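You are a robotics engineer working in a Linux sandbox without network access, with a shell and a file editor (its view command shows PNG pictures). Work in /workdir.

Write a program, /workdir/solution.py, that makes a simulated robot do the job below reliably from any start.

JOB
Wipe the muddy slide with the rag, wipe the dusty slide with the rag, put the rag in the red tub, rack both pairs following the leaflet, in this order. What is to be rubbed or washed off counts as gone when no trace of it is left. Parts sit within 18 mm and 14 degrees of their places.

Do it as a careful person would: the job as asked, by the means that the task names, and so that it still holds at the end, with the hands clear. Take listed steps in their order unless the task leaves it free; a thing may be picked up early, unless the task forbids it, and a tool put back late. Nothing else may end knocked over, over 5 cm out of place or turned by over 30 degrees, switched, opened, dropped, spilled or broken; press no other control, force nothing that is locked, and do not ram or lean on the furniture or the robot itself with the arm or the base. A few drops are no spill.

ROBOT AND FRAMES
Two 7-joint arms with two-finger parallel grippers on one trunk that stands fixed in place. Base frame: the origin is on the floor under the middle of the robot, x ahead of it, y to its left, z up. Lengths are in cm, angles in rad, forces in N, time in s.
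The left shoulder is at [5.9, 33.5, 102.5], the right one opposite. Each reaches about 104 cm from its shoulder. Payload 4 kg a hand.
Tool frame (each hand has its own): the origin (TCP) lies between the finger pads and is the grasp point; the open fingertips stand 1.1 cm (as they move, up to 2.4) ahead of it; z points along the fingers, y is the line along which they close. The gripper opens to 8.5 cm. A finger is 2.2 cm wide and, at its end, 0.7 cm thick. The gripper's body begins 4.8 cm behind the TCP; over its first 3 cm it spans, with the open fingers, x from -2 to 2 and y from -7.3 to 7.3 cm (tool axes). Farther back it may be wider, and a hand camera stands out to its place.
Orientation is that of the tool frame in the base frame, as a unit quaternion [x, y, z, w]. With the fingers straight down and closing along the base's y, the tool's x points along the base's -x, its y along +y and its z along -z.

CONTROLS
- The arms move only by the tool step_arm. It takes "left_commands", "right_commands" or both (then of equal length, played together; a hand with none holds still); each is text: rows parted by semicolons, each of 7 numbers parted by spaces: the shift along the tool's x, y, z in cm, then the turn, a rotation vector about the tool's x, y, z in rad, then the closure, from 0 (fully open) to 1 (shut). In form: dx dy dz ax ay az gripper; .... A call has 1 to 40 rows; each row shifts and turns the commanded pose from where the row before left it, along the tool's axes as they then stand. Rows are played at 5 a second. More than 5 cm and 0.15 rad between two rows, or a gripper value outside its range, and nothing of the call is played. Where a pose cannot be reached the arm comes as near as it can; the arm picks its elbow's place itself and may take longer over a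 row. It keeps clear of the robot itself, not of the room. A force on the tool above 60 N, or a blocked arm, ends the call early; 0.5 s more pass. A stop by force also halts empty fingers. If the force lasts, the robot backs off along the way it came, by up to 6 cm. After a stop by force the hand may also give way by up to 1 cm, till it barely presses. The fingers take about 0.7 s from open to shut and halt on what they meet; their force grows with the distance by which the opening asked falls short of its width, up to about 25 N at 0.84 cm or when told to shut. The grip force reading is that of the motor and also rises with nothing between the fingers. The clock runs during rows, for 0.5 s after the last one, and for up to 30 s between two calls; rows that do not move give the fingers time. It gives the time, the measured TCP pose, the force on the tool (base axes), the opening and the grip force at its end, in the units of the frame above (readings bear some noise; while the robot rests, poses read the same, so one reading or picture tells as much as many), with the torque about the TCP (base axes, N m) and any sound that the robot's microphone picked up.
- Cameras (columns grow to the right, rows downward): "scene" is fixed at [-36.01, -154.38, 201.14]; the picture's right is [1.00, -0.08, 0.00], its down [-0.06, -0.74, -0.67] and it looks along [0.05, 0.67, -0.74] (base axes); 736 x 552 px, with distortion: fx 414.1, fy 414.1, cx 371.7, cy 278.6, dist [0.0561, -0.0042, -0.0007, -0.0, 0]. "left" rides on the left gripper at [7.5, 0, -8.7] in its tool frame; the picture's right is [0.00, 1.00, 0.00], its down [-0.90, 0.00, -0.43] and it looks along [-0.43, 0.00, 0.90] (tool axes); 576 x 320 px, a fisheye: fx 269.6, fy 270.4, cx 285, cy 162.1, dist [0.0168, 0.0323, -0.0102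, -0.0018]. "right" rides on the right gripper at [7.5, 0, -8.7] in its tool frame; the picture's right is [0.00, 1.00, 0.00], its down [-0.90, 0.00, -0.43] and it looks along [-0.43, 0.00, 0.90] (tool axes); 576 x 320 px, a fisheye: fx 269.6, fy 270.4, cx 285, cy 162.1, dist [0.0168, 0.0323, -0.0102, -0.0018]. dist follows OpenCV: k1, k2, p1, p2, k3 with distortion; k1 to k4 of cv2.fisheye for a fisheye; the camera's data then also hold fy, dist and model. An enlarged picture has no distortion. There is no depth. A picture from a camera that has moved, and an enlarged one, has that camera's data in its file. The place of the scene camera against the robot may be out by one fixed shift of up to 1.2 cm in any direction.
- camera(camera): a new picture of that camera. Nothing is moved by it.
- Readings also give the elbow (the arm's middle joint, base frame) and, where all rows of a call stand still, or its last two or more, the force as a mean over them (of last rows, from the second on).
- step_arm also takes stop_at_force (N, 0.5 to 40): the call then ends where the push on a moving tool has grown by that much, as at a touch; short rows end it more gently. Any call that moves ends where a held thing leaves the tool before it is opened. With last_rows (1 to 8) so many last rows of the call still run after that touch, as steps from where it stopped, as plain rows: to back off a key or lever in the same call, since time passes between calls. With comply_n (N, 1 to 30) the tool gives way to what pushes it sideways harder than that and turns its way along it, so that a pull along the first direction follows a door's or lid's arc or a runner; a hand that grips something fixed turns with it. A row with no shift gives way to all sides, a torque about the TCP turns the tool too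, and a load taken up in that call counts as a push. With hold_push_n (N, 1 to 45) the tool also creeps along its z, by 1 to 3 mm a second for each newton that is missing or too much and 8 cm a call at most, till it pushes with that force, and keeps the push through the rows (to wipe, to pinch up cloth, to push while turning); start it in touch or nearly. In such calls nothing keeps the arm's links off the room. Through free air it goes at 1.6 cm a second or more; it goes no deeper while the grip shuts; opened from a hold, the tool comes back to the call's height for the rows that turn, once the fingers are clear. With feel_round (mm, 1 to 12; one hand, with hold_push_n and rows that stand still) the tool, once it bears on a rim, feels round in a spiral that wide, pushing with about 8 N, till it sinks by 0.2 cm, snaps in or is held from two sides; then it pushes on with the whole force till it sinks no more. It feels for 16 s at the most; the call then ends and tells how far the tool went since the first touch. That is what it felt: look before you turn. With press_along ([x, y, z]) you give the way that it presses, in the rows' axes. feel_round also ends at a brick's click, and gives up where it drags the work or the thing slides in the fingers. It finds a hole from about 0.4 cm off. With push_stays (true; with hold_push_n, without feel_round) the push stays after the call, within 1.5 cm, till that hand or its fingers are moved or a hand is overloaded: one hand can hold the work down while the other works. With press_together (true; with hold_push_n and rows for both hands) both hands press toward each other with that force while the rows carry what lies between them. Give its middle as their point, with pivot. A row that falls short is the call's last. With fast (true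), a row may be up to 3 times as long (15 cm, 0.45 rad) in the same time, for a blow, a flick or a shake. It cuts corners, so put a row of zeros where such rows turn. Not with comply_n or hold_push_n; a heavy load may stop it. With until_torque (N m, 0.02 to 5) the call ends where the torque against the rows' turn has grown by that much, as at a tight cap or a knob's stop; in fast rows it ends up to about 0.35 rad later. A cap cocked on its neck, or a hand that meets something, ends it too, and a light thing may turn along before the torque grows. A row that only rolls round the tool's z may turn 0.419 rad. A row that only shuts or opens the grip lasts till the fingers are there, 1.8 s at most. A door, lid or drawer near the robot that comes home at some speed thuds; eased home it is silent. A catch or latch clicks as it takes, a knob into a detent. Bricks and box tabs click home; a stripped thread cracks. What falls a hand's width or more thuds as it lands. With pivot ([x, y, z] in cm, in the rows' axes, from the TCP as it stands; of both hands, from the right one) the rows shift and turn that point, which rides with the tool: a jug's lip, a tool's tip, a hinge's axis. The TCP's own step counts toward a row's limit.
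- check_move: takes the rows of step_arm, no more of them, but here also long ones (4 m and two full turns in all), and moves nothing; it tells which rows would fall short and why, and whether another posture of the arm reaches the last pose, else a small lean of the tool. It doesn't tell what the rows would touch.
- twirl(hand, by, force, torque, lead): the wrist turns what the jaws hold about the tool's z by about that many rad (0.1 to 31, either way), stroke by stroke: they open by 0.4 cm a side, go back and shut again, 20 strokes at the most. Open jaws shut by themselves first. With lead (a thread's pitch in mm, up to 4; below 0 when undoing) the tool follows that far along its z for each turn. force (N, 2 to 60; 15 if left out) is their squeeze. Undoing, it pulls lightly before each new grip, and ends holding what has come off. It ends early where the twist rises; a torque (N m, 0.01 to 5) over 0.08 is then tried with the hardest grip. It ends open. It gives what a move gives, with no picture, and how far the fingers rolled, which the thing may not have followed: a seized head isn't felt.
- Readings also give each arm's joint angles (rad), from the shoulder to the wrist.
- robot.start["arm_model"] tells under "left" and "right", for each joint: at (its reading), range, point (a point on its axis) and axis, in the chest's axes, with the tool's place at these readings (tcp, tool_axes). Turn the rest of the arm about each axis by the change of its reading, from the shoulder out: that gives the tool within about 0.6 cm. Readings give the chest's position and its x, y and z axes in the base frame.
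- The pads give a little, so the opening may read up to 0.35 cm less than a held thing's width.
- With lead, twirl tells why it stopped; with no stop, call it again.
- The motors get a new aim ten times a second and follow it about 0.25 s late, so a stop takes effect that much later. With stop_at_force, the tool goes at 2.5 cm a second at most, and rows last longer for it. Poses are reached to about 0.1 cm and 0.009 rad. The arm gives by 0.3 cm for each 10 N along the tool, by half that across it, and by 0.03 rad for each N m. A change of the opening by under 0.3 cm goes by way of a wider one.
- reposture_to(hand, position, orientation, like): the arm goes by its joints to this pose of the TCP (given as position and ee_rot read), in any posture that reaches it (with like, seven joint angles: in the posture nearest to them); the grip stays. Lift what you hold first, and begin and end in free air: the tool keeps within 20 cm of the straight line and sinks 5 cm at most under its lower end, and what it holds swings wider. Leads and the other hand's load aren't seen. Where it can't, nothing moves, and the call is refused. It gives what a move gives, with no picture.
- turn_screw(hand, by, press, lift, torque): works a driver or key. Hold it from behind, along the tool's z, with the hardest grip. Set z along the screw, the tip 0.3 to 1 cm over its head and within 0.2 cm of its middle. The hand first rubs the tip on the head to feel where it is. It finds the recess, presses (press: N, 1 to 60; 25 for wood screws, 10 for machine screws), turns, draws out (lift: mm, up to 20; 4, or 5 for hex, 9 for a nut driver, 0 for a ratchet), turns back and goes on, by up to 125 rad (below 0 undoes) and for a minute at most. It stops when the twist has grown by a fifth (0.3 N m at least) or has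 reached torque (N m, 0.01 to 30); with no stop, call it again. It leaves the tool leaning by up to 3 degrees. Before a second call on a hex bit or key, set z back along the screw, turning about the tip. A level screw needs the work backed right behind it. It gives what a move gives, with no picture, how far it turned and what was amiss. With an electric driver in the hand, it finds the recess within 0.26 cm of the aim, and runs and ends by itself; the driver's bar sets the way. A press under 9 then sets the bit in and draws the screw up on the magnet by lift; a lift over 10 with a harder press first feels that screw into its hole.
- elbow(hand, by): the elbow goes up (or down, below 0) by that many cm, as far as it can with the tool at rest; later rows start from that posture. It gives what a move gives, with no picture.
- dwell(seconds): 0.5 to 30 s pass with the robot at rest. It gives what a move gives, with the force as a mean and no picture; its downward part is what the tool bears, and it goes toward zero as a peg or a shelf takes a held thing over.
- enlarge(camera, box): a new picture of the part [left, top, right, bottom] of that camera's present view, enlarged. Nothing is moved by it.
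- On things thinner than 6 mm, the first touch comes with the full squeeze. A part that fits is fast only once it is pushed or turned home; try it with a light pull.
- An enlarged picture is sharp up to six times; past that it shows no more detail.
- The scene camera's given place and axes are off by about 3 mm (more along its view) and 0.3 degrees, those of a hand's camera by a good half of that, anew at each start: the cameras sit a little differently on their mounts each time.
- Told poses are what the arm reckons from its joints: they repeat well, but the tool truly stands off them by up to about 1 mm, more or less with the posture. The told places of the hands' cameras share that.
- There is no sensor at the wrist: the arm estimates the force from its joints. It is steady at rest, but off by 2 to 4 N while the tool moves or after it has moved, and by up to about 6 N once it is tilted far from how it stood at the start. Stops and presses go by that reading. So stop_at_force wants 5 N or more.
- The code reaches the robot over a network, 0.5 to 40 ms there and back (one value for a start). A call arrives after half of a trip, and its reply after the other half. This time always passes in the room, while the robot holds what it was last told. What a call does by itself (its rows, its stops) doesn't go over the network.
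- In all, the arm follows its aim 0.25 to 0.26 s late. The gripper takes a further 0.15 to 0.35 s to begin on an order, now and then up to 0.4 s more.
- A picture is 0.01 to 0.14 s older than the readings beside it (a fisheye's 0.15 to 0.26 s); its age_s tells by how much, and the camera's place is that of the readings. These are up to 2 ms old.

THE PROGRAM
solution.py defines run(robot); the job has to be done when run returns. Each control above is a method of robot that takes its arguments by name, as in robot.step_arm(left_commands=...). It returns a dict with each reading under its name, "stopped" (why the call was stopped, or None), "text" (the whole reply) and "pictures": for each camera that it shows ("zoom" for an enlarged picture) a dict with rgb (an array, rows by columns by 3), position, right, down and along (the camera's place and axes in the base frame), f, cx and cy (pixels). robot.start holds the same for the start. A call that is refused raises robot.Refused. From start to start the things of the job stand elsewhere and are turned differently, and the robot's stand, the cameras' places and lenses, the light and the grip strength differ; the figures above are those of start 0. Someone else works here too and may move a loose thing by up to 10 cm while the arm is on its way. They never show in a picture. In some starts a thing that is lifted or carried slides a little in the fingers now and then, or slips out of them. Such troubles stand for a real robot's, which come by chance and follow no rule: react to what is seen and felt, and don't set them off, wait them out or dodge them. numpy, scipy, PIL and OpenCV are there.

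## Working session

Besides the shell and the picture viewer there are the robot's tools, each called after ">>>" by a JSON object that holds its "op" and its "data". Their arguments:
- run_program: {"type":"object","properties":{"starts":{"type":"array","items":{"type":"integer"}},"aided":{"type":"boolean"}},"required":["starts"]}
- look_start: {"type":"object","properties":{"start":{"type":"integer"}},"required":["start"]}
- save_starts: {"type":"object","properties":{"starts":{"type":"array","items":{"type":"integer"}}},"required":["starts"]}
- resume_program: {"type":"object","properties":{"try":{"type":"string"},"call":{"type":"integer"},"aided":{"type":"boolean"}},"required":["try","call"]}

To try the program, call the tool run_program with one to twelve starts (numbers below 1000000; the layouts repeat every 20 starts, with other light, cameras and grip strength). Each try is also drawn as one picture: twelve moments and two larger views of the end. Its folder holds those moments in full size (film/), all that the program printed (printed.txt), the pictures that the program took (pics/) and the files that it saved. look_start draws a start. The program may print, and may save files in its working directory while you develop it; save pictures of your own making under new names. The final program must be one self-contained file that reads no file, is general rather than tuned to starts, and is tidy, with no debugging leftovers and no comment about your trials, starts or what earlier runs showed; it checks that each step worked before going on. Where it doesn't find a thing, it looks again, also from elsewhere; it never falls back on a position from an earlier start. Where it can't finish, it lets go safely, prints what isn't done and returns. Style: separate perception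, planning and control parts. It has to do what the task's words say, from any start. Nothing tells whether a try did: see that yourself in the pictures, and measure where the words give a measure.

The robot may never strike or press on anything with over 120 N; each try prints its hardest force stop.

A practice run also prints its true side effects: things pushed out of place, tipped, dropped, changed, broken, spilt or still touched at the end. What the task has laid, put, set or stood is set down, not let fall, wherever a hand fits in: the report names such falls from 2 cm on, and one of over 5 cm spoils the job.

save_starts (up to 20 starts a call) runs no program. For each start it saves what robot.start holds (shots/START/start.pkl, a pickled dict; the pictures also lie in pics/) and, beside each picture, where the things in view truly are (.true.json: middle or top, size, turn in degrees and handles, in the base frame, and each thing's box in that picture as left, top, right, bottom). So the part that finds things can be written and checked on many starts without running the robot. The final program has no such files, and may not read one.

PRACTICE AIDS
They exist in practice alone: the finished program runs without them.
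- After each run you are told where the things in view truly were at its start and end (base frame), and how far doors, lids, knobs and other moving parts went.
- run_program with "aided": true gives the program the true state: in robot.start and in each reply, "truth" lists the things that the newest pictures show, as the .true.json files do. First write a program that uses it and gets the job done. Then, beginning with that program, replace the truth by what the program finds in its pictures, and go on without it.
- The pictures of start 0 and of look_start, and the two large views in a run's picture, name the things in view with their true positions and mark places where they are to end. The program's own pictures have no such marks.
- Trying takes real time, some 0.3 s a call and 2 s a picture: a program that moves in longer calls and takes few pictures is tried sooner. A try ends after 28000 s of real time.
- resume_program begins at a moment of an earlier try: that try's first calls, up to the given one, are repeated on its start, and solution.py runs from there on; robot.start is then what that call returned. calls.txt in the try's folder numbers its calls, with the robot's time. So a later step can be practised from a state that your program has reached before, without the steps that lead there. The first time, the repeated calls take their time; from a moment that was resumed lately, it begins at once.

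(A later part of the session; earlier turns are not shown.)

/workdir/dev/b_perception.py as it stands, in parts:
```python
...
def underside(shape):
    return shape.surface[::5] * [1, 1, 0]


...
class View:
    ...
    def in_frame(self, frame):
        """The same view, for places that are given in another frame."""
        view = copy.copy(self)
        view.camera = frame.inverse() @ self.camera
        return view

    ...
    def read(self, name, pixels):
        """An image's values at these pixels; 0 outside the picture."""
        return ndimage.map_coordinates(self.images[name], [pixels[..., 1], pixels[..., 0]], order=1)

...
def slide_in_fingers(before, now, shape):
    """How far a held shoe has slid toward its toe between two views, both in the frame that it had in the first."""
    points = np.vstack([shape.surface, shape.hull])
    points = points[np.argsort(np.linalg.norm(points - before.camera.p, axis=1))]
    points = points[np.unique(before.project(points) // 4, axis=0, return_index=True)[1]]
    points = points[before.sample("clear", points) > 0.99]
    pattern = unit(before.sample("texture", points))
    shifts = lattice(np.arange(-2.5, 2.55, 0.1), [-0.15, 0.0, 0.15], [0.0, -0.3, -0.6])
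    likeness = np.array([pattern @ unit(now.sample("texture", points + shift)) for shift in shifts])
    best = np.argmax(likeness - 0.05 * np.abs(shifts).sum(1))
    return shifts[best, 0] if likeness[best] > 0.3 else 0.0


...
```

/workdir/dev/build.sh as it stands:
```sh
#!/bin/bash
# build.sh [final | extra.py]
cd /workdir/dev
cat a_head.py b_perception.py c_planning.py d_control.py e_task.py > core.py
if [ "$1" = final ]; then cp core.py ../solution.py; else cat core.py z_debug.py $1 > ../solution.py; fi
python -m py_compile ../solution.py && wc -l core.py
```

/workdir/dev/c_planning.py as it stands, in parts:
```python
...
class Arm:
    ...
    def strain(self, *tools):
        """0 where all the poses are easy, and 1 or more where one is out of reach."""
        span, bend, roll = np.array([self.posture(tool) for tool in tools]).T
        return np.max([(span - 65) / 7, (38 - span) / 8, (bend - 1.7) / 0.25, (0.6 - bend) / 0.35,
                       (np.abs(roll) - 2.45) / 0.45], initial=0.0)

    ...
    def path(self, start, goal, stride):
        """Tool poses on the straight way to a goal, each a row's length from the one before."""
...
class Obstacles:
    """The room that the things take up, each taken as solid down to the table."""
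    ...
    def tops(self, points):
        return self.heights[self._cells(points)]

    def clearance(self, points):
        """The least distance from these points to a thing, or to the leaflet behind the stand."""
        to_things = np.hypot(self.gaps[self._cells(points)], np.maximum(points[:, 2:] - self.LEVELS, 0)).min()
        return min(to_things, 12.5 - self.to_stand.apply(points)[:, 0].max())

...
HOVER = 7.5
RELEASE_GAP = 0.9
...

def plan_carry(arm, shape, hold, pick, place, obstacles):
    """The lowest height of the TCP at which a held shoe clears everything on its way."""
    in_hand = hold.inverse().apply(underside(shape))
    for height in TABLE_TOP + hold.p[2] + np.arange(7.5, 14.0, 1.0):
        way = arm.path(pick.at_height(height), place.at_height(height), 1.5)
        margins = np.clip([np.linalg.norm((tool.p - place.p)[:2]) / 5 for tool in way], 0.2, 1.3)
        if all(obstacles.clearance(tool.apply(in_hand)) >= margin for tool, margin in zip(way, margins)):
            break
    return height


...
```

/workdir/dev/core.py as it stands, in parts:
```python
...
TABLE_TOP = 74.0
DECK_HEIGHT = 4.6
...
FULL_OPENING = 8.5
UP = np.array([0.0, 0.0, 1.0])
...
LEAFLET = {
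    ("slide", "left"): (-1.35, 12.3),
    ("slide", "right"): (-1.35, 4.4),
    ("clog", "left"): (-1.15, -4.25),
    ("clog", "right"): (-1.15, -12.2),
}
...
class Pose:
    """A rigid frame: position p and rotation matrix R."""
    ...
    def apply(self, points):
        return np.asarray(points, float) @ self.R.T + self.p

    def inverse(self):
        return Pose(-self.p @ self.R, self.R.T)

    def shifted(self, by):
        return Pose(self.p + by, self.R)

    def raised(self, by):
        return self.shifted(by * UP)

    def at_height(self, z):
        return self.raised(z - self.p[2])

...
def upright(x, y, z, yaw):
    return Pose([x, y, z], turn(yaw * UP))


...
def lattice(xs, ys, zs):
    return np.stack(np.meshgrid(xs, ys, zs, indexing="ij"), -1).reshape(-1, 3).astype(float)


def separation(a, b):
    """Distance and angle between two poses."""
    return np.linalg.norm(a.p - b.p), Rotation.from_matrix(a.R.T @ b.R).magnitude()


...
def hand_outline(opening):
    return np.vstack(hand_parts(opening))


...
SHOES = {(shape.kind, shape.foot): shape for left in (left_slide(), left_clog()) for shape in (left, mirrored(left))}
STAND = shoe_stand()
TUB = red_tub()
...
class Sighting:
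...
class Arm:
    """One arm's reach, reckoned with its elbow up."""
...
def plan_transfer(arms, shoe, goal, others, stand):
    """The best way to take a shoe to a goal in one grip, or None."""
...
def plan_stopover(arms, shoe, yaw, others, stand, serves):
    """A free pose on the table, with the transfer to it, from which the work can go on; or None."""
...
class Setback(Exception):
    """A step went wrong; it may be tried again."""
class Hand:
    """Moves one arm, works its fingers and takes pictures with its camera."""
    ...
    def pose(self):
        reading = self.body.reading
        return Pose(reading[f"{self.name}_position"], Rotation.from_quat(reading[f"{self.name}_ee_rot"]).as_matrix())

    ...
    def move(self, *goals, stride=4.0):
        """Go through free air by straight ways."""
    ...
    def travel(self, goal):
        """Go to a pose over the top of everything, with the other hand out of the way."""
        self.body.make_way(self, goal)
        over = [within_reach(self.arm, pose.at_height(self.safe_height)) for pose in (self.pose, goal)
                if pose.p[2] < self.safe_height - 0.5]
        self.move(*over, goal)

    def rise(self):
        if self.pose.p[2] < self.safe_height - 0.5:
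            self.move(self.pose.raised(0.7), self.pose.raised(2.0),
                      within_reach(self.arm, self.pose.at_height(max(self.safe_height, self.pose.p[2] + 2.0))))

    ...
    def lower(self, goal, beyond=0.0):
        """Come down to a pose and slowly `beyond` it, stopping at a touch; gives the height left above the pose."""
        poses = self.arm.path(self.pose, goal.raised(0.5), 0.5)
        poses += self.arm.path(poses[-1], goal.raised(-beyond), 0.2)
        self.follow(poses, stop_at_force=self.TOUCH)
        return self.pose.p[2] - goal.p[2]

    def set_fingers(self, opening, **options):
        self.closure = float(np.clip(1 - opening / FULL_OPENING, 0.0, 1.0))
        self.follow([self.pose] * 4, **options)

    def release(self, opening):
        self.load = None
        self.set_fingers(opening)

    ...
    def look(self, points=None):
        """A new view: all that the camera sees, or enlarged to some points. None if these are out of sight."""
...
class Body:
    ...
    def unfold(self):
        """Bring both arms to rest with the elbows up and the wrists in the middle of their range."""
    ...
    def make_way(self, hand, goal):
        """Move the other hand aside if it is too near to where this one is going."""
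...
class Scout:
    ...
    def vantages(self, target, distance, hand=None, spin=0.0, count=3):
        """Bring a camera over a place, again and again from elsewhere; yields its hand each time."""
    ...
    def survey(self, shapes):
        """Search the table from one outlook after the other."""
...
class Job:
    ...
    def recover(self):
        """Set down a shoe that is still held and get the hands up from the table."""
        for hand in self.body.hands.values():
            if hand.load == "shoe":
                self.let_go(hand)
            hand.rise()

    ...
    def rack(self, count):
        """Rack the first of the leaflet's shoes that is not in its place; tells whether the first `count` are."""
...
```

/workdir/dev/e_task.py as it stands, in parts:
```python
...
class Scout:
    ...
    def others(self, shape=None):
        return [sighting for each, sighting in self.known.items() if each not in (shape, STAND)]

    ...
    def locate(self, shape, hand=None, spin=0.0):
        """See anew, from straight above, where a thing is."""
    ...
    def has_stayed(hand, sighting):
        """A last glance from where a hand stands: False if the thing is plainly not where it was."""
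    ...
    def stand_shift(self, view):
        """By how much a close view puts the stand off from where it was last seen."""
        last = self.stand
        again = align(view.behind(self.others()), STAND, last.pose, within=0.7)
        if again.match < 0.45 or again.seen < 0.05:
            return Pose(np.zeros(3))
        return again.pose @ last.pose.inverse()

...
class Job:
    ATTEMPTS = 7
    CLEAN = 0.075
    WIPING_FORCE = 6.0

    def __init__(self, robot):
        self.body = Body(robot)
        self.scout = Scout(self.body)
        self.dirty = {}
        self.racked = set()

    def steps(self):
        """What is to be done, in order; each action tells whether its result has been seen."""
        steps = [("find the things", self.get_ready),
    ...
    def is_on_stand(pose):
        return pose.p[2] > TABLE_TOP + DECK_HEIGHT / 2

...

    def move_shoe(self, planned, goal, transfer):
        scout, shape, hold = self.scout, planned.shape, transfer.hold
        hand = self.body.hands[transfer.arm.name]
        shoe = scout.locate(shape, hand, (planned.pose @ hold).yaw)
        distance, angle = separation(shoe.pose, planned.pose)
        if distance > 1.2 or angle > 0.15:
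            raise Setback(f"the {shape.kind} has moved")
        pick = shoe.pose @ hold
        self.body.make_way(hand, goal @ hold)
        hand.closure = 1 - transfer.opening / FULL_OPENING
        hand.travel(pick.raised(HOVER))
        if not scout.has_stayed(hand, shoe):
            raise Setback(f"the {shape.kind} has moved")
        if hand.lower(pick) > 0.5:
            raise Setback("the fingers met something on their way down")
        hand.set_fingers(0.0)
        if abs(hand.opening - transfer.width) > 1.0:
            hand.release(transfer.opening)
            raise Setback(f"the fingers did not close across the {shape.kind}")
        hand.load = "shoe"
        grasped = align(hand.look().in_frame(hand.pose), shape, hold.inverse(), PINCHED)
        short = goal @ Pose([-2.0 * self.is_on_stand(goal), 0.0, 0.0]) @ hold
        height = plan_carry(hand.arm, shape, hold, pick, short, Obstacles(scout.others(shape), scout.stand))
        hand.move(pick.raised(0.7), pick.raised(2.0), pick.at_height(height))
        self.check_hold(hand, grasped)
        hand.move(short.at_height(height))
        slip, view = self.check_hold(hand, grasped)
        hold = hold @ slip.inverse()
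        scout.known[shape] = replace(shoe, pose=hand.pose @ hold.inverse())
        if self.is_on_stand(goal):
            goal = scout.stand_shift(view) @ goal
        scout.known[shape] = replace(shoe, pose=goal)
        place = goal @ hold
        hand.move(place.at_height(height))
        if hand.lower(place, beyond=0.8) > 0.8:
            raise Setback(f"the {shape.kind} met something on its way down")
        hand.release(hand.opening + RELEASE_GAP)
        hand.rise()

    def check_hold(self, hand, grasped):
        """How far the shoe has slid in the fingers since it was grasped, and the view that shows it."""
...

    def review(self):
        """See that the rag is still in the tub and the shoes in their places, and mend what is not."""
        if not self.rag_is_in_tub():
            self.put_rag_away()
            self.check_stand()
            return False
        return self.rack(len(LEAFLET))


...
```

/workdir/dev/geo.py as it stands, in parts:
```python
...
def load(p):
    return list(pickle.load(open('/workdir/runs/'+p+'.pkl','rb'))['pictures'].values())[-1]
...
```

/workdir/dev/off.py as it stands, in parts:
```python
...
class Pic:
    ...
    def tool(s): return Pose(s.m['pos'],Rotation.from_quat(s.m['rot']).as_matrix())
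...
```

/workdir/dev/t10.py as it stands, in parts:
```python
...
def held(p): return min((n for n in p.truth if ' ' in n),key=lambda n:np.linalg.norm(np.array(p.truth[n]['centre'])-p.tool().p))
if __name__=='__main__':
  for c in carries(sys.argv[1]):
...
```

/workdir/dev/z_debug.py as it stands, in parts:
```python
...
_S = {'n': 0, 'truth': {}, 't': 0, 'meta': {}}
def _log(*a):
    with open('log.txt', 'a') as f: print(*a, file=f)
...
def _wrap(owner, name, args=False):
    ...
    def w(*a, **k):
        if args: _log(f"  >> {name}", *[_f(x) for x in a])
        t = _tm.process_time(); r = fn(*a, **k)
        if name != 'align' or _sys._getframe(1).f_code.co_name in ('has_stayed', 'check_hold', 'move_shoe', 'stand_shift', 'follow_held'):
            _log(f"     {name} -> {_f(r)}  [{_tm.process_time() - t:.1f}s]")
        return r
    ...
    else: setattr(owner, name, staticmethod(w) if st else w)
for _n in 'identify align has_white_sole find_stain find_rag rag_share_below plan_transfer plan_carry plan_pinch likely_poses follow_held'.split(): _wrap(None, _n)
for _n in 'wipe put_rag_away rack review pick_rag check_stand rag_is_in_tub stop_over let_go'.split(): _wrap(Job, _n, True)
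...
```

```bash
cd /workdir/dev; python - <<'E'
s=open('b_perception.py').read()
s=s.replace("likeness[best] > 0.3 else","likeness[best] > 0.22 else")
open('b_perception.py','w').write(s)

s=open('c_planning.py').read()
a=s.index("def plan_carry"); b=s.index("# ----",a)
s=s[:a]+'''def plan_carry(arm, shape, hold, start, end, obstacles):
    """Tool poses that take a held shoe from over `start` to over `end`, low and mostly over free, even ground."""
    sole, hand = hold.inverse().apply(underside(shape)[::3]), hand_outline(6.0)

    @lru_cache(maxsize=None)
    def leg(here, there):
        for lift in np.arange(3.0, 18.1, 1.0):
            ends = [tool.at_height(TABLE_TOP + hold.p[2] + lift) for tool in (here, there)]
            way = [ends[0], *arm.path(*ends, 2.0)]
            if all(obstacles.clearance(np.vstack([tool.apply(sole) - 2.1 * UP, tool.apply(hand)])) > 0.7
                   and tool.apply(sole)[:, 2].min() > TABLE_TOP + 2.5 for tool in way):
                uneven = sum(np.ptp(obstacles.tops(tool.apply(sole))) > 0.5 for tool in way[1:])
                return uneven + 0.03 * lift * len(way) + 100 * (arm.strain(*way) >= 1), ends
        return 200, ends

    front = end @ hold.inverse() @ Pose([-16.5, 0.0, 0.0]) @ hold
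    turned_early, turned_late = Pose(start.p, end.R), Pose(front.p, start.R)
    routes = [[leg(*pair) for pair in zip([start, *stops], [*stops, end])]
              for stops in ([], [front], [turned_early], [turned_early, front], [turned_late, front])]
    return [tool for _, ends in min(routes, key=lambda legs: sum(cost for cost, _ in legs)) for tool in ends]


'''+s[b:]
open('c_planning.py','w').write(s)

s=open('e_task.py').read()
s=s.replace("ATTEMPTS = 7","ATTEMPTS = 12")
s=s.replace('''        self.racked = set()

    def steps''','''        self.racked = set()
        self.way_back = []

    def steps''')
a=s.index("    def move_shoe"); b=s.index("    def review")
s=s[:a]+'''    def move_shoe(self, planned, goal, transfer):
        scout, shape, hold = self.scout, planned.shape, transfer.hold
        hand = self.body.hands[transfer.arm.name]
        shoe = scout.locate(shape, hand, (planned.pose @ hold).yaw)
        distance, angle = separation(shoe.pose, planned.pose)
        if distance > 1.2 or angle > 0.15:
            raise Setback(f"the {shape.kind} has moved")
        pick, short = shoe.pose @ hold, goal @ Pose([-2.0 * self.is_on_stand(goal), 0.0, 0.0]) @ hold
        route = plan_carry(hand.arm, shape, hold, pick, short, Obstacles(scout.others(shape), scout.stand))
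        self.body.make_way(hand, goal @ hold)
        self.grasp(hand, shoe, transfer)
        grasped = hand.look().in_frame(hand.pose @ hold.inverse())
        del scout.known[shape]
        hand.move(pick.raised(0.7), pick.raised(2.0), *route)
        view = hand.look()
        hold = Pose([-slide_in_fingers(grasped, view.in_frame(hand.pose @ hold.inverse()), shape), 0.0, 0.0]) @ hold
        if self.is_on_stand(goal):
            goal = scout.stand_shift(view) @ goal
        hand.move((goal @ hold).at_height(hand.pose.p[2]))
        if hand.lower(goal @ hold, beyond=0.8) > 1.3:
            hand.move(hand.pose.at_height(route[-1].p[2]), *route[::-1])
            raise Setback(f"the {shape.kind} met something on its way down")
        hand.release(hand.opening + RELEASE_GAP)
        scout.known[shape] = replace(shoe, pose=goal)
        hand.rise()

    def grasp(self, hand, shoe, transfer):
        pick = shoe.pose @ transfer.hold
        hand.closure = 1 - transfer.opening / FULL_OPENING
        hand.travel(pick.raised(HOVER))
        if hand.lower(pick.raised(4.5)) > 0.5 or not self.scout.has_stayed(hand, shoe):
            raise Setback(f"the {shoe.shape.kind} has moved")
        if hand.lower(pick) > 0.5:
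            raise Setback("the fingers met something on their way down")
        hand.set_fingers(0.0)
        if abs(hand.opening - transfer.width) > 0.7:
            hand.release(transfer.opening)
            raise Setback(f"the fingers did not close across the {shoe.shape.kind}")
        hand.load = "shoe"

'''+s[b:]
s=s.replace("        self.way_back = []\n","")
open('e_task.py','w').write(s)
s=open('z_debug.py').read()
s=s.replace("likely_poses follow_held'","likely_poses slide_in_fingers'").replace("('has_stayed', 'check_hold', 'move_shoe', 'stand_shift', 'follow_held')","('has_stayed', 'stand_shift')").replace("x[:6]","x[:8]")
open('z_debug.py','w').write(s)
E
./build.sh; cat t6.py
```

```text
1466 core.py
import json,time,sys
sys.path.insert(0,'/workdir/dev')
from core import *
NAMES={'muddy slide':('slide','left'),'dusty slide':('slide','right'),'left small clog':('clog','left'),'right small clog':('clog','right')}
def truth(i): return {t['name']:t for t in json.load(open(f'/workdir/shots/{i%20}/pics/000_scene.true.json'))['things']}
arms=[Arm('left',np.array([5.9,33.5,102.5])),Arm('right',np.array([5.9,-33.5,102.5]))]
def tl(p): return '--' if p is None else f'{np.degrees(np.pi-p.slope):.0f}'
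for i in range(20):
    th=truth(i); tub=Sighting(TUB,upright(*th['tub']['top'][:2],74,0),1,1); stand=Sighting(STAND,tub.pose.shifted([-.5,30.5,0]),1,1)
    sh={SHOES[k]:Sighting(SHOES[k],upright(*th[n]['centre'][:2],74,np.radians(th[n]['yaw'])),1,1) for n,k in NAMES.items()}
    out=f'{i:2d}'; ob=Obstacles([tub,*sh.values()],stand); st=wiping_strokes(np.array([-3.8,0,0])); t0=time.time()
    for a in arms:
        out+=f' {a.name[0]}:'+tl(plan_touch(a,[np.r_[th['rag']['centre'][:2],74]],ob,(0.,))[0])
        for f in('left','right'): out+=','+tl(plan_touch(a,sh[SHOES['slide',f]].pose.apply(st[[0,2,5]]),ob,(0.,))[0])
        out+=','+tl(plan_touch(a,[tub.pose.p+1.6*UP],ob,(0.,))[0])
    for k,f,pl in LEAFLET:
        s=sh.pop(SHOES[k,f]); goal=stand.pose@upright(*pl,5,0); oth=[tub,*sh.values()]
        t=plan_transfer(arms,s,goal,oth,stand)
        if t is None:
            r=plan_stopover(arms,s,0,oth,stand,lambda p:plan_transfer(arms,replace(s,pose=p),goal,oth,stand)); out+=f' | STOP {r and r[0].p.round()}'
        else:
            h=plan_carry(t.arm,s.shape,t.hold,s.pose@t.hold,goal@t.hold,Obstacles(oth,stand))
            out+=f' | {t.arm.name[0]} x{t.hold.p[0]:.1f} s{abs(np.degrees(t.hold.yaw)):.0f} t{np.degrees(np.arcsin(t.hold.R[0,2])):.0f} g{t.opening-t.width:.1f} c{t.cost:.1f} h{h-74-t.hold.p[2]:.1f}'
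        sh[s.shape]=replace(s,pose=goal)
    print(out,f'{time.time()-t0:.1f}s')
```

```bash
cd /workdir/dev; cat > t6.py <<'E'
import json,time,sys
sys.path.insert(0,'/workdir/dev')
from core import *
NAMES={'muddy slide':('slide','left'),'dusty slide':('slide','right'),'left small clog':('clog','left'),'right small clog':('clog','right')}
def truth(i): return {t['name']:t for t in json.load(open(f'/workdir/shots/{i%20}/pics/000_scene.true.json'))['things']}
arms=[Arm('left',np.array([5.9,33.5,102.5])),Arm('right',np.array([5.9,-33.5,102.5]))]
def scene(i):
    th=truth(i); tub=Sighting(TUB,upright(*th['tub']['top'][:2],74,0),1,1,1); stand=Sighting(STAND,tub.pose.shifted([-.5,30.5,0]),1,1,1)
    return tub,stand,{SHOES[k]:Sighting(SHOES[k],upright(*th[n]['centre'][:2],74,np.radians(th[n]['yaw'])),1,1,1) for n,k in NAMES.items()}
if __name__=='__main__':
  for i in range(20):
    tub,stand,sh=scene(i); out=f'{i:2d}'; t0=time.time()
    for kf,pl in LEAFLET.items():
        s=sh.pop(SHOES[kf]); goal=stand.pose@upright(*pl,DECK_HEIGHT,0); oth=[tub,*sh.values()]
        t=plan_transfer(arms,s,goal,oth,stand)
        if t is None:
            r=plan_stopover(arms,s,0,oth,stand,lambda p:plan_transfer(arms,replace(s,pose=p),goal,oth,stand)); out+=f' | STOP {r and r[0].p.round()}'
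        else:
            ob=Obstacles(oth,stand); r=plan_carry(t.arm,s.shape,t.hold,s.pose@t.hold,goal.shifted([-2,0,0])@t.hold,ob)
            way=[q for a,b in zip(r,r[1:]) for q in t.arm.path(a,b,3.0)]; sole=t.hold.inverse().apply(underside(s.shape))
            un=sum(np.ptp(ob.tops(q.apply(sole)))>.5 for q in way)
            out+=f' | {t.arm.name[0]} s{abs(np.degrees(t.hold.yaw)):.0f} t{np.degrees(np.arcsin(t.hold.R[0,2])):.0f} g{t.opening-t.width:.1f} h{[round(q.p[2]-74-t.hold.p[2]) for q in r[::2]]} {un}/{len(way)} {t.arm.strain(*way):.1f}'
        sh[s.shape]=replace(s,pose=goal)
    print(out,f'{time.time()-t0:.1f}s')
E
python t6.py
```

```text
 0 | l s0 t20 g1.8 h[8] 7/8 0.0 | l s0 t25 g2.2 h[12] 13/16 0.1 | STOP [59.  4. 74.] | r s180 t15 g2.2 h[6, 8] 6/34 0.7 3.1s
 1 | l s0 t10 g2.2 h[8] 7/9 0.0 | r s0 t25 g1.8 h[13] 7/8 0.0 | r s0 t5 g2.2 h[4, 8] 6/33 0.5 | r s180 t20 g2.2 h[7, 8] 6/36 0.8 2.1s
 2 | l s0 t0 g1.8 h[8] 7/8 0.0 | l s0 t0 g2.2 h[12] 7/9 0.1 | l s180 t15 g2.2 h[6, 8] 6/35 0.3 | r s0 t5 g2.2 h[4, 8] 6/33 0.1 2.2s
 3 | l s0 t10 g2.2 h[8] 7/8 0.0 | r s0 t30 g2.2 h[13] 7/8 0.0 | l s180 t15 g2.2 h[6, 8] 6/36 0.2 | r s180 t15 g2.2 h[6, 8] 6/33 0.4 2.2s
 4 | l s0 t0 g2.2 h[8] 7/9 0.0 | r s0 t15 g1.4 h[13] 7/9 0.0 | r s0 t5 g2.2 h[4, 8] 6/33 0.0 | l s0 t15 g2.2 h[6, 8] 6/34 0.0 2.5s
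 5 | l s0 t0 g2.2 h[8] 7/8 0.0 | r s0 t15 g2.2 h[13] 7/8 0.0 | r s0 t5 g2.2 h[4, 8] 6/33 0.0 | l s0 t15 g2.2 h[6, 8] 6/34 0.0 2.8s
 6 | l s0 t-5 g1.8 h[8] 7/8 0.0 | l s0 t-5 g2.2 h[13] 7/8 0.0 | l s180 t15 g2.2 h[6, 8] 6/35 0.7 | l s0 t5 g2.2 h[4, 8] 6/32 0.0 2.6s
 7 | l s0 t5 g1.8 h[8] 7/8 0.0 | l s0 t5 g2.2 h[13] 8/8 0.2 | l s180 t15 g2.2 h[6, 8] 6/35 0.3 | r s180 t15 g2.2 h[6, 8] 6/35 0.3 2.3s
 8 | l s0 t0 g2.2 h[8] 7/8 0.0 | l s0 t-5 g2.2 h[13] 7/11 0.3 | l s180 t15 g2.2 h[6, 8] 6/35 0.5 | l s0 t10 g2.2 h[5, 8] 6/33 0.0 2.3s
 9 | l s0 t5 g1.0 h[8] 8/9 0.0 | l s0 t5 g2.2 h[13] 8/8 0.0 | l s180 t15 g2.2 h[6, 8] 6/35 0.6 | l s180 t15 g2.2 h[6, 8] 6/34 0.3 2.4s
10 | l s0 t0 g1.4 h[8] 8/9 0.0 | l s0 t-5 g2.2 h[3, 13] 8/34 0.3 | l s180 t15 g2.2 h[6, 8] 6/34 0.5 | l s0 t10 g2.2 h[5, 8] 6/33 0.1 2.4s
11 | l s0 t5 g1.0 h[8] 7/8 0.0 | l s0 t5 g2.2 h[11] 6/10 0.2 | r s0 t10 g2.2 h[5, 8] 6/33 0.1 | r s0 t-5 g2.2 h[3, 8] 6/33 0.3 2.3s
12 | l s0 t5 g1.8 h[8] 7/8 0.0 | l s0 t0 g2.2 h[13] 7/11 0.2 | l s180 t15 g2.2 h[6, 8] 6/35 0.6 | l s180 t15 g2.2 h[6, 8] 6/34 0.3 2.4s
13 | l s0 t0 g2.2 h[8] 7/8 0.0 | l s0 t-5 g2.2 h[12] 7/9 0.0 | l s180 t15 g2.2 h[6, 8] 6/34 0.7 | l s180 t15 g2.2 h[6, 8] 6/35 0.3 2.5s
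14 | l s0 t5 g2.2 h[8] 7/8 0.0 | r s0 t20 g2.2 h[13] 7/8 0.1 | l s180 t15 g2.2 h[6, 8] 6/36 0.1 | r s180 t20 g2.2 h[7, 8] 6/36 0.7 2.5s
15 | l s0 t10 g2.2 h[8] 7/9 0.0 | l s0 t15 g2.2 h[14] 10/12 0.0 | l s180 t15 g2.2 h[6, 8] 6/35 0.2 | r s180 t20 g2.2 h[7, 8] 6/36 0.6 2.4s
16 | l s0 t10 g2.2 h[8] 7/9 0.0 | r s0 t30 g1.8 h[13] 7/8 0.0 | l s180 t15 g2.2 h[6, 8] 6/35 0.2 | r s180 t20 g2.2 h[7, 8] 6/36 0.6 2.4s
17 | l s0 t10 g1.4 h[8] 7/8 0.0 | l s0 t0 g1.8 h[12] 7/8 0.3 | l s180 t15 g2.2 h[6, 8] 6/34 0.3 | r s180 t15 g2.2 h[6, 8] 6/34 0.3 1.8s
18 | l s0 t10 g2.2 h[8] 7/8 0.0 | l s0 t10 g1.8 h[13] 8/8 0.3 | l s180 t15 g2.2 h[6, 8] 6/35 0.2 | r s0 t10 g2.2 h[5, 8] 6/33 0.3 2.2s
19 | l s0 t-5 g1.4 h[8] 7/8 0.0 | l s0 t0 g2.2 h[3, 13] 8/32 0.0 | l s180 t15 g2.2 h[6, 8] 6/35 0.7 | l s0 t5 g2.2 h[4, 8] 6/33 0.2 1.8s
```

```bash
cd /workdir/dev; cat > x_drop.py <<'E'

# ---- test hook: let shoes go during the carry
_rng = np.random.default_rng()
_S['drop'] = False
_follow = Hand.follow
def _dropping(self, poses, **o):
    if _S['drop'] and self.load == 'shoe' and not o and len(poses) >= 10:
        _S['drop'] = False
        k = int(_rng.integers(max(4, len(poses) - 13), len(poses) - 2)); w = self.opening
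        _follow(self, poses[:max(k - 6, 0)]); part = poses[max(k - 6, 0):k + 4]; j = min(k, 6) - 2
        rows = []
        for i, (a, b) in enumerate(zip([self.pose, *part], part)):
            s = a.inverse() @ b; rows.append(np.r_[s.p, Rotation.from_matrix(s.R).as_rotvec(), 1.0 if i < j else 1 - (w + 1.2) / 8.5])
        self.body.reading = self.body.robot.step_arm(**{f"{self.name}_commands": "; ".join(" ".join(f"{v:.4f}" for v in r) for r in rows)})
        _log('DROPPED at row', k, 'of', len(poses)); self.load = None; self.closure = 1 - (w + 1.2) / 8.5
        raise Setback('test drop')
    return _follow(self, poses, **o)
Hand.follow = _dropping
E
cat > x_dropdata.py <<'E'
def DEV(job):
    job.body.unfold(); sc = job.scout; sc.survey([STAND, TUB, *SHOES.values()]); Job.check_stand = lambda s: None
    for i, kf in enumerate(LEAFLET):
        sh = SHOES[kf]; name = f'{kf[1]} {kf[0]}'; _S['drop'] = True
        for attempt in range(4):
            try:
                job.recover(); job.rack(i + 1)
                if sh in job.racked: break
            except Setback as e:
                print(name, e); job.recover()
                if 'test drop' not in str(e): continue
                sc.eye.look(); t = _S['truth'][name]; c = np.array(t['centre']); print('LANDED', name, sc.stand.pose.inverse().apply(c).round(1), t['yaw'], t['tilt'])
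                sc.known[sh] = Sighting(sh, upright(c[0], c[1], c[2] - 2.7, np.radians(t['yaw'])), 1, 1, 1)
                if t['tilt'] > 2 or min(abs(c[2] - 76.7), abs(c[2] - 81.3)) > .5:
                    for h in sc.vantages(c, sc.NEAR, count=6):
                        h.look(); h.look(c + lattice([-10, 10], [-10, 10], 0))
                    job.racked.add(sh); break
                sc.known[sh] = Sighting(sh, upright(c[0], c[1], 74 + 4.6 * (c[2] > 79), np.radians(t['yaw'])), 1, 1, 1)
    job.steps = lambda: []
E
./build.sh "x_drop.py x_dropdata.py"
```

```text
1466 core.py
```

>>> {"op": "run_program", "data": {"starts": [1,2,4,7,9,10,12,17], "aided": true}}

```text
start 1: the program ran to its end; ended at 431 s after 83 calls; force stops 0; side effects: none; picture: runs/010_start1/film.png
truly, at the start (base frame, cm): rag middle [55.2, -28.6, 74.6], its own corners [[44.7, -19.5, 74.1], [45.0, -37.3, 74.1], [65.9, -33.2, 74.1], [65.1, -23.1, 74.1]], 74% lying open; muddy slide middle [52.0, -3.3, 76.8], turned 3.0 degrees; dusty slide middle [54.8, 16.8, 76.8], turned -1.0 degrees; tub top [76.5, -32.0, 74.4], turned -90.0 degrees; left small clog middle [55.8, 7.1, 76.6], turned 177.0 degrees; right small clog middle [55.5, -14.4, 76.6], turned 180.0 degrees; bamboo slat middle [55.7, -44.9, 74.4], turned -90.0 degrees; bamboo post middle [72.0, -47.6, 82.9], turned -90.0 degrees; bamboo slat middle [55.7, -50.2, 74.4], turned -90.0 degrees; red tub middle [76.5, -32.0, 76.0], turned -90.0 degrees; bamboo post middle [72.0, -53.2, 82.9], turned -90.0 degrees; bamboo slat middle [55.8, -55.5, 74.4], turned -90.0 degrees; heel cushion middle [67.0, 31.3, 74.4], turned 90.0 degrees
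truly, at the end (base frame, cm): rag middle [55.2, -28.6, 74.6], its own corners [[44.7, -19.5, 74.1], [45.0, -37.3, 74.1], [65.9, -33.2, 74.1], [65.1, -23.1, 74.1]], 74% lying open; muddy slide middle [74.8, 11.3, 81.4], turned -1.0 degrees; dusty slide middle [55.1, 14.6, 76.8], turned 7.0 degrees; tub top [76.5, -32.0, 74.4], turned -90.0 degrees; left small clog middle [55.8, 7.1, 76.6], turned 177.0 degrees; right small clog middle [55.5, -14.4, 76.6], turned 180.0 degrees; bamboo slat middle [55.7, -44.9, 74.4], turned -90.0 degrees; bamboo slat middle [55.7, -50.2, 74.4], turned -90.0 degrees; bamboo post middle [72.0, -47.6, 82.9], turned -90.0 degrees; bamboo slat middle [55.8, -55.5, 74.4], turned -90.0 degrees; bamboo post middle [72.0, -53.2, 82.9], turned -90.0 degrees; bamboo slat middle [55.9, -60.8, 74.4], turned -90.0 degrees; bamboo post middle [72.0, -58.8, 82.9], turned -90.0 degrees; heel cushion middle [67.0, 31.3, 74.4], turned 90.0 degrees; bamboo slat middle [56.0, -66.1, 74.4], turned -90.0 degrees; bamboo post middle [72.0, -64.4, 82.9], turned -90.0 degrees
left slide test drop
LANDED left slide [-7.  10.9  7.4] 30.0 0
right slide test drop
LANDED right slide [-21.   15.7   2.8] 7.0 0
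right slide found no way to move the slide
right slide found no way to move the slide
right slide found no way to move the slide
left clog found no way to move the slide
left clog found no way to move the slide
left clog found no way to move the slide
left clog found no way to move the slide
right clog found no way to move the slide
right clog found no way to move the slide
right clog found no way to move the slide
right clog found no way to move the slide
The job is done.
t 431.3 calls 83

start 2: the program ran to its end; ended at 270 s after 110 calls; force stops 0; side effects: none; picture: runs/010_start2/film.png
truly, at the start (base frame, cm): rag middle [50.2, -18.6, 74.6], its own corners [[39.7, -9.5, 74.1], [40.0, -27.3, 74.1], [60.9, -23.2, 74.1], [60.1, -13.1, 74.1]], 74% lying open; muddy slide middle [49.3, 6.0, 76.8], turned 3.0 degrees; dusty slide middle [47.2, 26.0, 76.8], turned -2.0 degrees; tub top [71.5, -22.0, 74.4], turned -90.0 degrees; left small clog middle [48.8, 15.9, 76.6], turned -179.0 degrees; right small clog middle [51.0, -2.6, 76.6], turned -180.0 degrees; bamboo slat middle [50.7, -34.9, 74.4], turned -90.0 degrees
truly, at the end (base frame, cm): rag middle [50.2, -18.6, 74.6], its own corners [[39.7, -9.5, 74.1], [40.0, -27.3, 74.1], [60.9, -23.2, 74.1], [60.1, -13.1, 74.1]], 74% lying open; muddy slide middle [69.6, 21.1, 81.4], turned 0.0 degrees; dusty slide middle [69.9, 12.9, 81.4], turned 0.0 degrees; tub top [71.5, -22.0, 74.4], turned -90.0 degrees; left small clog middle [55.7, 4.1, 79.1], turned 0.0 degrees; right small clog middle [51.0, -2.6, 76.6], turned -180.0 degrees; bamboo post middle [67.0, -43.2, 82.9], turned -90.0 degrees; bamboo post middle [67.0, -48.8, 82.9], turned -90.0 degrees; bamboo post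 middle [67.0, -37.6, 82.9], turned -90.0 degrees; bamboo slat middle [50.8, -45.5, 74.4], turned -90.0 degrees; bamboo slat middle [50.7, -40.2, 74.4], turned -90.0 degrees; bamboo post middle [67.0, -54.4, 82.9], turned -90.0 degrees; bamboo slat middle [50.9, -50.8, 74.4], turned -90.0 degrees; bamboo slat middle [50.7, -34.9, 74.4], turned -90.0 degrees; bamboo slat middle [51.0, -56.1, 74.4], turned -90.0 degrees; heel cushion middle [62.0, 41.3, 74.4], turned 90.0 degrees
left slide test drop
LANDED left slide [-5.   9.1  7.4] 35.0 0
right slide test drop
LANDED right slide [-24.6  17.6   2.8] -1.0 0
left clog test drop
LANDED left clog [-15.4  -4.3   5.1] 0.0 21
right clog found no way to move the clog
right clog found no way to move the clog
right clog found no way to move the clog
right clog found no way to move the clog
The job is done.
t 269.7 calls 110

start 4: the program ran to its end; ended at 282 s after 208 calls; force stops 0; side effects: none; picture: runs/010_start4/film.png
truly, at the start (base frame, cm): rag middle [45.2, -23.6, 74.6], its own corners [[34.7, -14.5, 74.1], [35.0, -32.3, 74.1], [55.9, -28.2, 74.1], [55.1, -18.1, 74.1]], 74% lying open; muddy slide middle [42.7, 1.6, 76.8], turned 2.0 degrees; dusty slide middle [42.0, 21.6, 76.8], turned -1.0 degrees; tub top [66.5, -27.0, 74.4], turned -90.0 degrees; left small clog middle [42.7, 12.3, 76.6], turned 178.0 degrees; right small clog middle [44.1, -8.6, 76.6], turned -175.0 degrees; red tub middle [66.5, -27.0, 76.0], turned -90.0 degrees; bamboo sandal stand middle [66.0, 3.5, 79.0], turned -90.0 degrees; bamboo slat middle [45.6, -39.9, 74.4], turned -90.0 degrees; bamboo post middle [62.0, -42.6, 82.9], turned -90.0 degrees; heel cushion middle [57.0, 36.3, 74.4], turned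 90.0 degrees
truly, at the end (base frame, cm): rag middle [45.2, -23.6, 74.6], its own corners [[34.7, -14.5, 74.1], [35.0, -32.3, 74.1], [55.9, -28.2, 74.1], [55.1, -18.1, 74.1]], 74% lying open; muddy slide middle [64.5, 16.2, 81.4], turned -2.0 degrees; dusty slide middle [64.6, 7.8, 81.4], turned 2.0 degrees; tub top [66.5, -27.0, 74.4], turned -90.0 degrees; left small clog middle [64.7, -0.3, 81.2], turned 0.0 degrees; right small clog middle [54.0, -8.3, 80.1], turned 1.0 degrees; bamboo post middle [62.0, -42.6, 82.9], turned -90.0 degrees; bamboo post middle [62.0, -48.2, 82.9], turned -90.0 degrees; bamboo post middle [62.0, -53.8, 82.9], turned -90.0 degrees; bamboo post middle [62.0, -59.4, 82.9], turned -90.0 degrees; bamboo slat middle [45.7, -45.2, 74.4], turned -90.0 degrees; bamboo slat middle [45.6, -39.9, 74.4], turned -90.0 degrees; bamboo slat middle [45.8, -50.5, 74.4], turned -90.0 degrees; heel cushion middle [57.0, 36.3, 74.4], turned 90.0 degrees; bamboo slat middle [45.9, -55.8, 74.4], turned -90.0 degrees; post holder middle [62.0, -51.0, 75.2], turned -90.0 degrees
left slide the slide has moved
left slide the slide has moved
left slide the fingers met something on their way down
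left slide the fingers met something on their way down
right slide the fingers met something on their way down
right slide the fingers met something on their way down
right slide the fingers met something on their way down
right slide test drop
LANDED right slide [-23.9  18.    2.8] -1.0 0
left clog test drop
LANDED left clog [-23.2   8.7   2.6] 178.0 0
right clog test drop
LANDED right clog [-11.9 -11.9   6.1] 1.0 31
The job is done.
t 282.3 calls 208

start 7: the program ran to its end; ended at 349 s after 93 calls; force stops 0; side effects: none; picture: runs/010_start7/film.png
truly, at the start (base frame, cm): rag middle [55.2, -18.6, 74.6], its own corners [[44.7, -9.5, 74.1], [45.0, -27.3, 74.1], [65.9, -23.2, 74.1], [65.1, -13.1, 74.1]], 74% lying open; muddy slide middle [55.1, 5.6, 76.8], turned 4.0 degrees; dusty slide middle [55.9, 26.5, 76.8], turned -2.0 degrees; tub top [76.5, -22.0, 74.4], turned -90.0 degrees; left small clog middle [53.9, 14.8, 76.6], turned -178.0 degrees; right small clog middle [53.5, -5.4, 76.6], turned -180.0 degrees; heel cushion middle [67.0, 41.3, 74.4], turned 90.0 degrees; bamboo slat middle [55.6, -34.9, 74.4], turned -90.0 degrees; ball cushion middle [74.5, 41.3, 74.4], turned 90.0 degrees
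truly, at the end (base frame, cm): rag middle [55.2, -18.6, 74.6], its own corners [[44.7, -9.5, 74.1], [45.0, -27.3, 74.1], [65.9, -23.2, 74.1], [65.1, -13.1, 74.1]], 74% lying open; muddy slide middle [74.7, 21.0, 81.4], turned 0.0 degrees; dusty slide middle [58.6, 22.7, 79.7], turned 3.0 degrees; tub top [76.5, -22.0, 74.4], turned -90.0 degrees; left small clog middle [53.9, 14.8, 76.6], turned -178.0 degrees; right small clog middle [53.5, -5.4, 76.6], turned -180.0 degrees; bamboo slat middle [55.8, -45.5, 74.4], turned -90.0 degrees; bamboo slat middle [55.7, -40.2, 74.4], turned -90.0 degrees; bamboo slat middle [55.9, -50.8, 74.4], turned -90.0 degrees; bamboo post middle [72.0, -43.2, 82.9], turned -90.0 degrees; bamboo slat middle [55.6, -34.9, 74.4], turned -90.0 degrees; bamboo post middle [72.0, -48.8, 82.9], turned -90.0 degrees; bamboo slat middle [56.0, -56.1, 74.4], turned -90.0 degrees; bamboo post middle [72.0, -37.6, 82.9], turned -90.0 degrees; bamboo post middle [72.0, -54.4, 82.9], turned -90.0 degrees; heel cushion middle [67.0, 41.3, 74.4], turned 90.0 degrees
left slide test drop
LANDED left slide [-21.5  -3.    2.8] 0.0 0
right slide test drop
LANDED right slide [-17.4  14.1   5.7] 3.0 24
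left clog found no way to move the clog
left clog found no way to move the clog
left clog found no way to move the clog
left clog found no way to move the clog
right clog found no way to move the clog
right clog found no way to move the clog
right clog found no way to move the clog
right clog found no way to move the clog
The job is done.
t 349.0 calls 93

start 9: the program ran to its end; ended at 176 s after 118 calls; force stops 0; side effects: ws clog l on the floor; picture: runs/010_start9/film.png
truly, at the start (base frame, cm): rag middle [55.2, -8.6, 74.6], its own corners [[44.7, 0.5, 74.1], [45.0, -17.3, 74.1], [65.9, -13.2, 74.1], [65.1, -3.1, 74.1]], 74% lying open; muddy slide middle [53.6, 15.5, 76.8], turned 0.0 degrees; dusty slide middle [55.8, 36.0, 76.8], turned -5.0 degrees; tub top [76.5, -12.0, 74.4], turned -90.0 degrees; left small clog middle [51.6, 24.6, 76.6], turned -177.0 degrees; right small clog middle [54.3, 6.5, 76.6], turned 178.0 degrees; heel cushion middle [67.0, 51.3, 74.4], turned 90.0 degrees
truly, at the end (base frame, cm): rag middle [55.2, -8.6, 74.6], its own corners [[44.7, 0.5, 74.1], [45.0, -17.3, 74.1], [65.9, -13.2, 74.1], [65.1, -3.1, 74.1]], 74% lying open; muddy slide middle [74.8, 30.9, 81.4], turned -1.0 degrees; dusty slide middle [62.6, 28.4, 80.7], turned -16.0 degrees; tub top [76.5, -12.0, 74.4], turned -90.0 degrees; right small clog middle [74.7, 6.1, 81.2], turned 0.0 degrees; bamboo slat middle [56.0, -46.1, 74.4], turned -90.0 degrees; bamboo slat middle [55.9, -40.8, 74.4], turned -90.0 degrees; bamboo slat middle [55.8, -35.5, 74.4], turned -90.0 degrees; bamboo post middle [72.0, -44.4, 82.9], turned -90.0 degrees; bamboo post middle [72.0, -38.8, 82.9], turned -90.0 degrees; bamboo slat middle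 [55.7, -30.2, 74.4], turned -90.0 degrees; bamboo post middle [72.0, -33.2, 82.9], turned -90.0 degrees; heel cushion middle [67.0, 51.3, 74.4], turned 90.0 degrees; top rail middle [49.7, -66.5, 75.5], turned -90.0 degrees; bamboo slat middle [55.6, -24.9, 74.4], turned -90.0 degrees; bamboo post middle [72.0, -27.6, 82.9], turned -90.0 degrees
left slide test drop
LANDED left slide [-7.6  7.7  7.4] 49.0 0
right slide test drop
LANDED right slide [-12.7   9.    7.9] -1.0 29
left clog test drop
LANDED left clog [  5.9   8.3 -70.3] -172.0 14
right clog test drop
LANDED right clog [-20.5 -11.9   2.6] 25.0 0
The job is done.
t 175.8 calls 118

start 10: the program ran to its end; ended at 254 s after 159 calls; force stops 0; side effects: none; picture: runs/010_start10/film.png
truly, at the start (base frame, cm): rag middle [50.2, -13.6, 74.6], its own corners [[39.7, -4.5, 74.1], [40.0, -22.3, 74.1], [60.9, -18.2, 74.1], [60.1, -8.1, 74.1]], 74% lying open; muddy slide middle [48.2, 11.5, 76.8], turned 1.0 degrees; dusty slide middle [48.6, 34.3, 76.8], turned 159.0 degrees; tub top [71.5, -17.0, 74.4], turned -90.0 degrees; left small clog middle [48.0, 20.9, 76.6], turned 178.0 degrees; right small clog middle [50.7, 2.2, 76.6], turned -177.0 degrees; red tub middle [71.5, -17.0, 76.0], turned -90.0 degrees; bamboo post middle [67.0, -32.6, 82.9], turned -90.0 degrees; bamboo slat middle [50.6, -29.9, 74.4], turned -90.0 degrees; bamboo sandal stand middle [71.0, 13.5, 79.0], turned -90.0 degrees; bamboo post middle [67.0, -38.2, 82.9], turned -90.0 degrees; heel cushion middle [62.0, 46.3, 74.4], turned 90.0 degrees; bamboo slat middle [50.7, -35.2, 74.4], turned -90.0 degrees; bamboo slat middle [50.8, -40.5, 74.4], turned -90.0 degrees; ball cushion middle [69.5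, 46.3, 74.4], turned 90.0 degrees; bamboo post middle [67.0, -43.8, 82.9], turned -90.0 degrees
truly, at the end (base frame, cm): rag middle [50.2, -13.6, 74.6], its own corners [[39.7, -4.5, 74.1], [40.0, -22.3, 74.1], [60.9, -18.2, 74.1], [60.1, -8.1, 74.1]], 74% lying open; muddy slide middle [69.7, 26.1, 81.4], turned -1.0 degrees; dusty slide middle [69.6, 17.8, 81.4], turned 2.0 degrees; tub top [71.5, -17.0, 74.4], turned -90.0 degrees; left small clog middle [69.9, 9.3, 81.2], turned 0.0 degrees; right small clog middle [69.9, 1.3, 81.2], turned 0.0 degrees; bamboo post middle [67.0, -43.8, 82.9], turned -90.0 degrees; bamboo post middle [67.0, -49.4, 82.9], turned -90.0 degrees; bamboo post middle [67.0, -38.2, 82.9], turned -90.0 degrees; bamboo slat middle [50.9, -45.8, 74.4], turned -90.0 degrees; bamboo slat middle [50.8, -40.5, 74.4], turned -90.0 degrees; bamboo slat middle [51.0, -51.1, 74.4], turned -90.0 degrees; bamboo post middle [67.0, -32.6, 82.9], turned -90.0 degrees; bamboo slat middle [50.7, -35.2, 74.4], turned -90.0 degrees; heel cushion middle [62.0, 46.3, 74.4], turned 90.0 degrees; bamboo slat middle [50.6, -29.9, 74.4], turned -90.0 degrees
left slide test drop
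LANDED left slide [-6.9 11.4  7.4] 13.0 0
right slide the shoe slipped out of the left hand
right slide the shoe slipped out of the left hand
left clog the shoe slipped out of the left hand
right clog test drop
LANDED right clog [-20.3 -11.5   2.6] 10.0 0
The job is done.
t 253.8 calls 159

start 12: the program ran to its end; ended at 214 s after 139 calls; force stops 0; side effects: none; picture: runs/010_start12/film.png
truly, at the start (base frame, cm): rag middle [55.2, -8.6, 74.6], its own corners [[44.7, 0.5, 74.1], [45.0, -17.3, 74.1], [65.9, -13.2, 74.1], [65.1, -3.1, 74.1]], 74% lying open; muddy slide middle [54.3, 16.0, 76.8], turned 3.0 degrees; dusty slide middle [49.0, 42.2, 76.8], turned -29.0 degrees; tub top [76.5, -12.0, 74.4], turned -90.0 degrees; left small clog middle [54.3, 25.5, 76.6], turned -178.0 degrees; right small clog middle [54.3, 6.5, 76.6], turned 178.0 degrees; heel cushion middle [67.0, 51.3, 74.4], turned 90.0 degrees; right footbed middle [72.6, 58.8, 74.4], turned 0.0 degrees; ball cushion middle [74.5, 51.3, 74.4], turned 90.0 degrees; bamboo slat middle [55.6, -24.9, 74.4], turned -90.0 degrees; right sandal sole middle [72.5, 68.2, 75.4], turned 0.0 degrees
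truly, at the end (base frame, cm): rag middle [55.2, -8.6, 74.6], its own corners [[44.7, 0.5, 74.1], [45.0, -17.3, 74.1], [65.9, -13.2, 74.1], [65.1, -3.1, 74.1]], 74% lying open; muddy slide middle [74.8, 31.1, 81.4], turned 0.0 degrees; dusty slide middle [74.8, 23.0, 81.4], turned 0.0 degrees; tub top [76.5, -12.0, 74.4], turned -90.0 degrees; left small clog middle [62.8, 14.2, 79.6], turned -2.0 degrees; right small clog middle [75.0, 6.1, 81.2], turned 1.0 degrees; bamboo slat middle [56.0, -46.1, 74.4], turned -90.0 degrees; bamboo slat middle [55.9, -40.8, 74.4], turned -90.0 degrees; bamboo slat middle [55.8, -35.5, 74.4], turned -90.0 degrees; bamboo post middle [72.0, -44.4, 82.9], turned -90.0 degrees; bamboo post middle [72.0, -38.8, 82.9], turned -90.0 degrees; bamboo slat middle [55.7, -30.2, 74.4], turned -90.0 degrees; bamboo post middle [72.0, -33.2, 82.9], turned -90.0 degrees; heel cushion middle [67.0, 51.3, 74.4], turned 90.0 degrees; top rail middle [49.7, -66.5, 75.5], turned -90.0 degrees; bamboo post middle [72.0, -27.6, 82.9], turned -90.0 degrees
left slide test drop
LANDED left slide [-5.3  9.3  7.4] 50.0 0
right slide test drop
LANDED right slide [-25.8  21.9   2.8] -23.0 0
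left clog test drop
LANDED left clog [-13.2  -4.4   5.6] -2.0 26
right clog test drop
LANDED right clog [-30.  -12.1   2.6] 0.0 0
The job is done.
t 213.4 calls 139

start 17: the program ran to its end; ended at 451 s after 94 calls; force stops 0; side effects: none; picture: runs/010_start17/film.png
truly, at the start (base frame, cm): rag middle [55.2, -18.6, 74.6], its own corners [[44.7, -9.5, 74.1], [45.0, -27.3, 74.1], [65.9, -23.2, 74.1], [65.1, -13.1, 74.1]], 74% lying open; muddy slide middle [54.3, 6.5, 76.8], turned 2.0 degrees; dusty slide middle [53.6, 24.4, 76.8], turned -3.0 degrees; tub top [76.5, -22.0, 74.4], turned -90.0 degrees; left small clog middle [55.1, 15.3, 76.6], turned 177.0 degrees; right small clog middle [52.3, -4.5, 76.6], turned -173.0 degrees; bamboo slat middle [55.6, -34.9, 74.4], turned -90.0 degrees; heel cushion middle [67.0, 41.3, 74.4], turned 90.0 degrees; red tub middle [76.5, -22.0, 76.0], turned -90.0 degrees; bamboo post middle [72.0, -37.6, 82.9], turned -90.0 degrees; bamboo slat middle [55.7, -40.2, 74.4], turned -90.0 degrees; bamboo sandal stand middle [76.0, 8.5, 79.0], turned -90.0 degrees; bamboo post middle [72.0, -43.2, 82.9], turned -90.0 degrees; ball cushion middle [74.5, 41.3, 74.4], turned 90.0 degrees; bamboo slat middle [55.8, -45.5, 74.4], turned -90.0 degrees; right footbed middle [72.6, 48.8, 74.4], turned 0.0 degrees
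truly, at the end (base frame, cm): rag middle [55.2, -18.6, 74.6], its own corners [[44.7, -9.5, 74.1], [45.0, -27.3, 74.1], [65.9, -23.2, 74.1], [65.1, -13.1, 74.1]], 74% lying open; muddy slide middle [57.9, 8.8, 76.8], turned 0.0 degrees; dusty slide middle [53.6, 24.4, 76.8], turned -3.0 degrees; tub top [76.5, -22.0, 74.4], turned -90.0 degrees; left small clog middle [55.1, 15.3, 76.6], turned 177.0 degrees; right small clog middle [52.3, -4.5, 76.6], turned -173.0 degrees; bamboo slat middle [55.8, -45.5, 74.4], turned -90.0 degrees; bamboo slat middle [55.7, -40.2, 74.4], turned -90.0 degrees; bamboo slat middle [55.9, -50.8, 74.4], turned -90.0 degrees; bamboo slat middle [55.6, -34.9, 74.4], turned -90.0 degrees; bamboo post middle [72.0, -43.2, 82.9], turned -90.0 degrees; bamboo post middle [72.0, -48.8, 82.9], turned -90.0 degrees; bamboo slat middle [56.0, -56.1, 74.4], turned -90.0 degrees; bamboo post middle [72.0, -37.6, 82.9], turned -90.0 degrees; bamboo post middle [72.0, -54.4, 82.9], turned -90.0 degrees; heel cushion middle [67.0, 41.3, 74.4], turned 90.0 degrees
left slide test drop
LANDED left slide [-18.    0.6   2.8] 0.0 0
left slide found no way to move the slide
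left slide found no way to move the slide
left slide found no way to move the slide
right slide found no way to move the slide
right slide found no way to move the slide
right slide found no way to move the slide
right slide found no way to move the slide
left clog found no way to move the slide
left clog found no way to move the slide
left clog found no way to move the slide
left clog found no way to move the slide
right clog found no way to move the slide
right clog found no way to move the slide
right clog found no way to move the slide
right clog found no way to move the slide
The job is done.
t 450.7 calls 94
```

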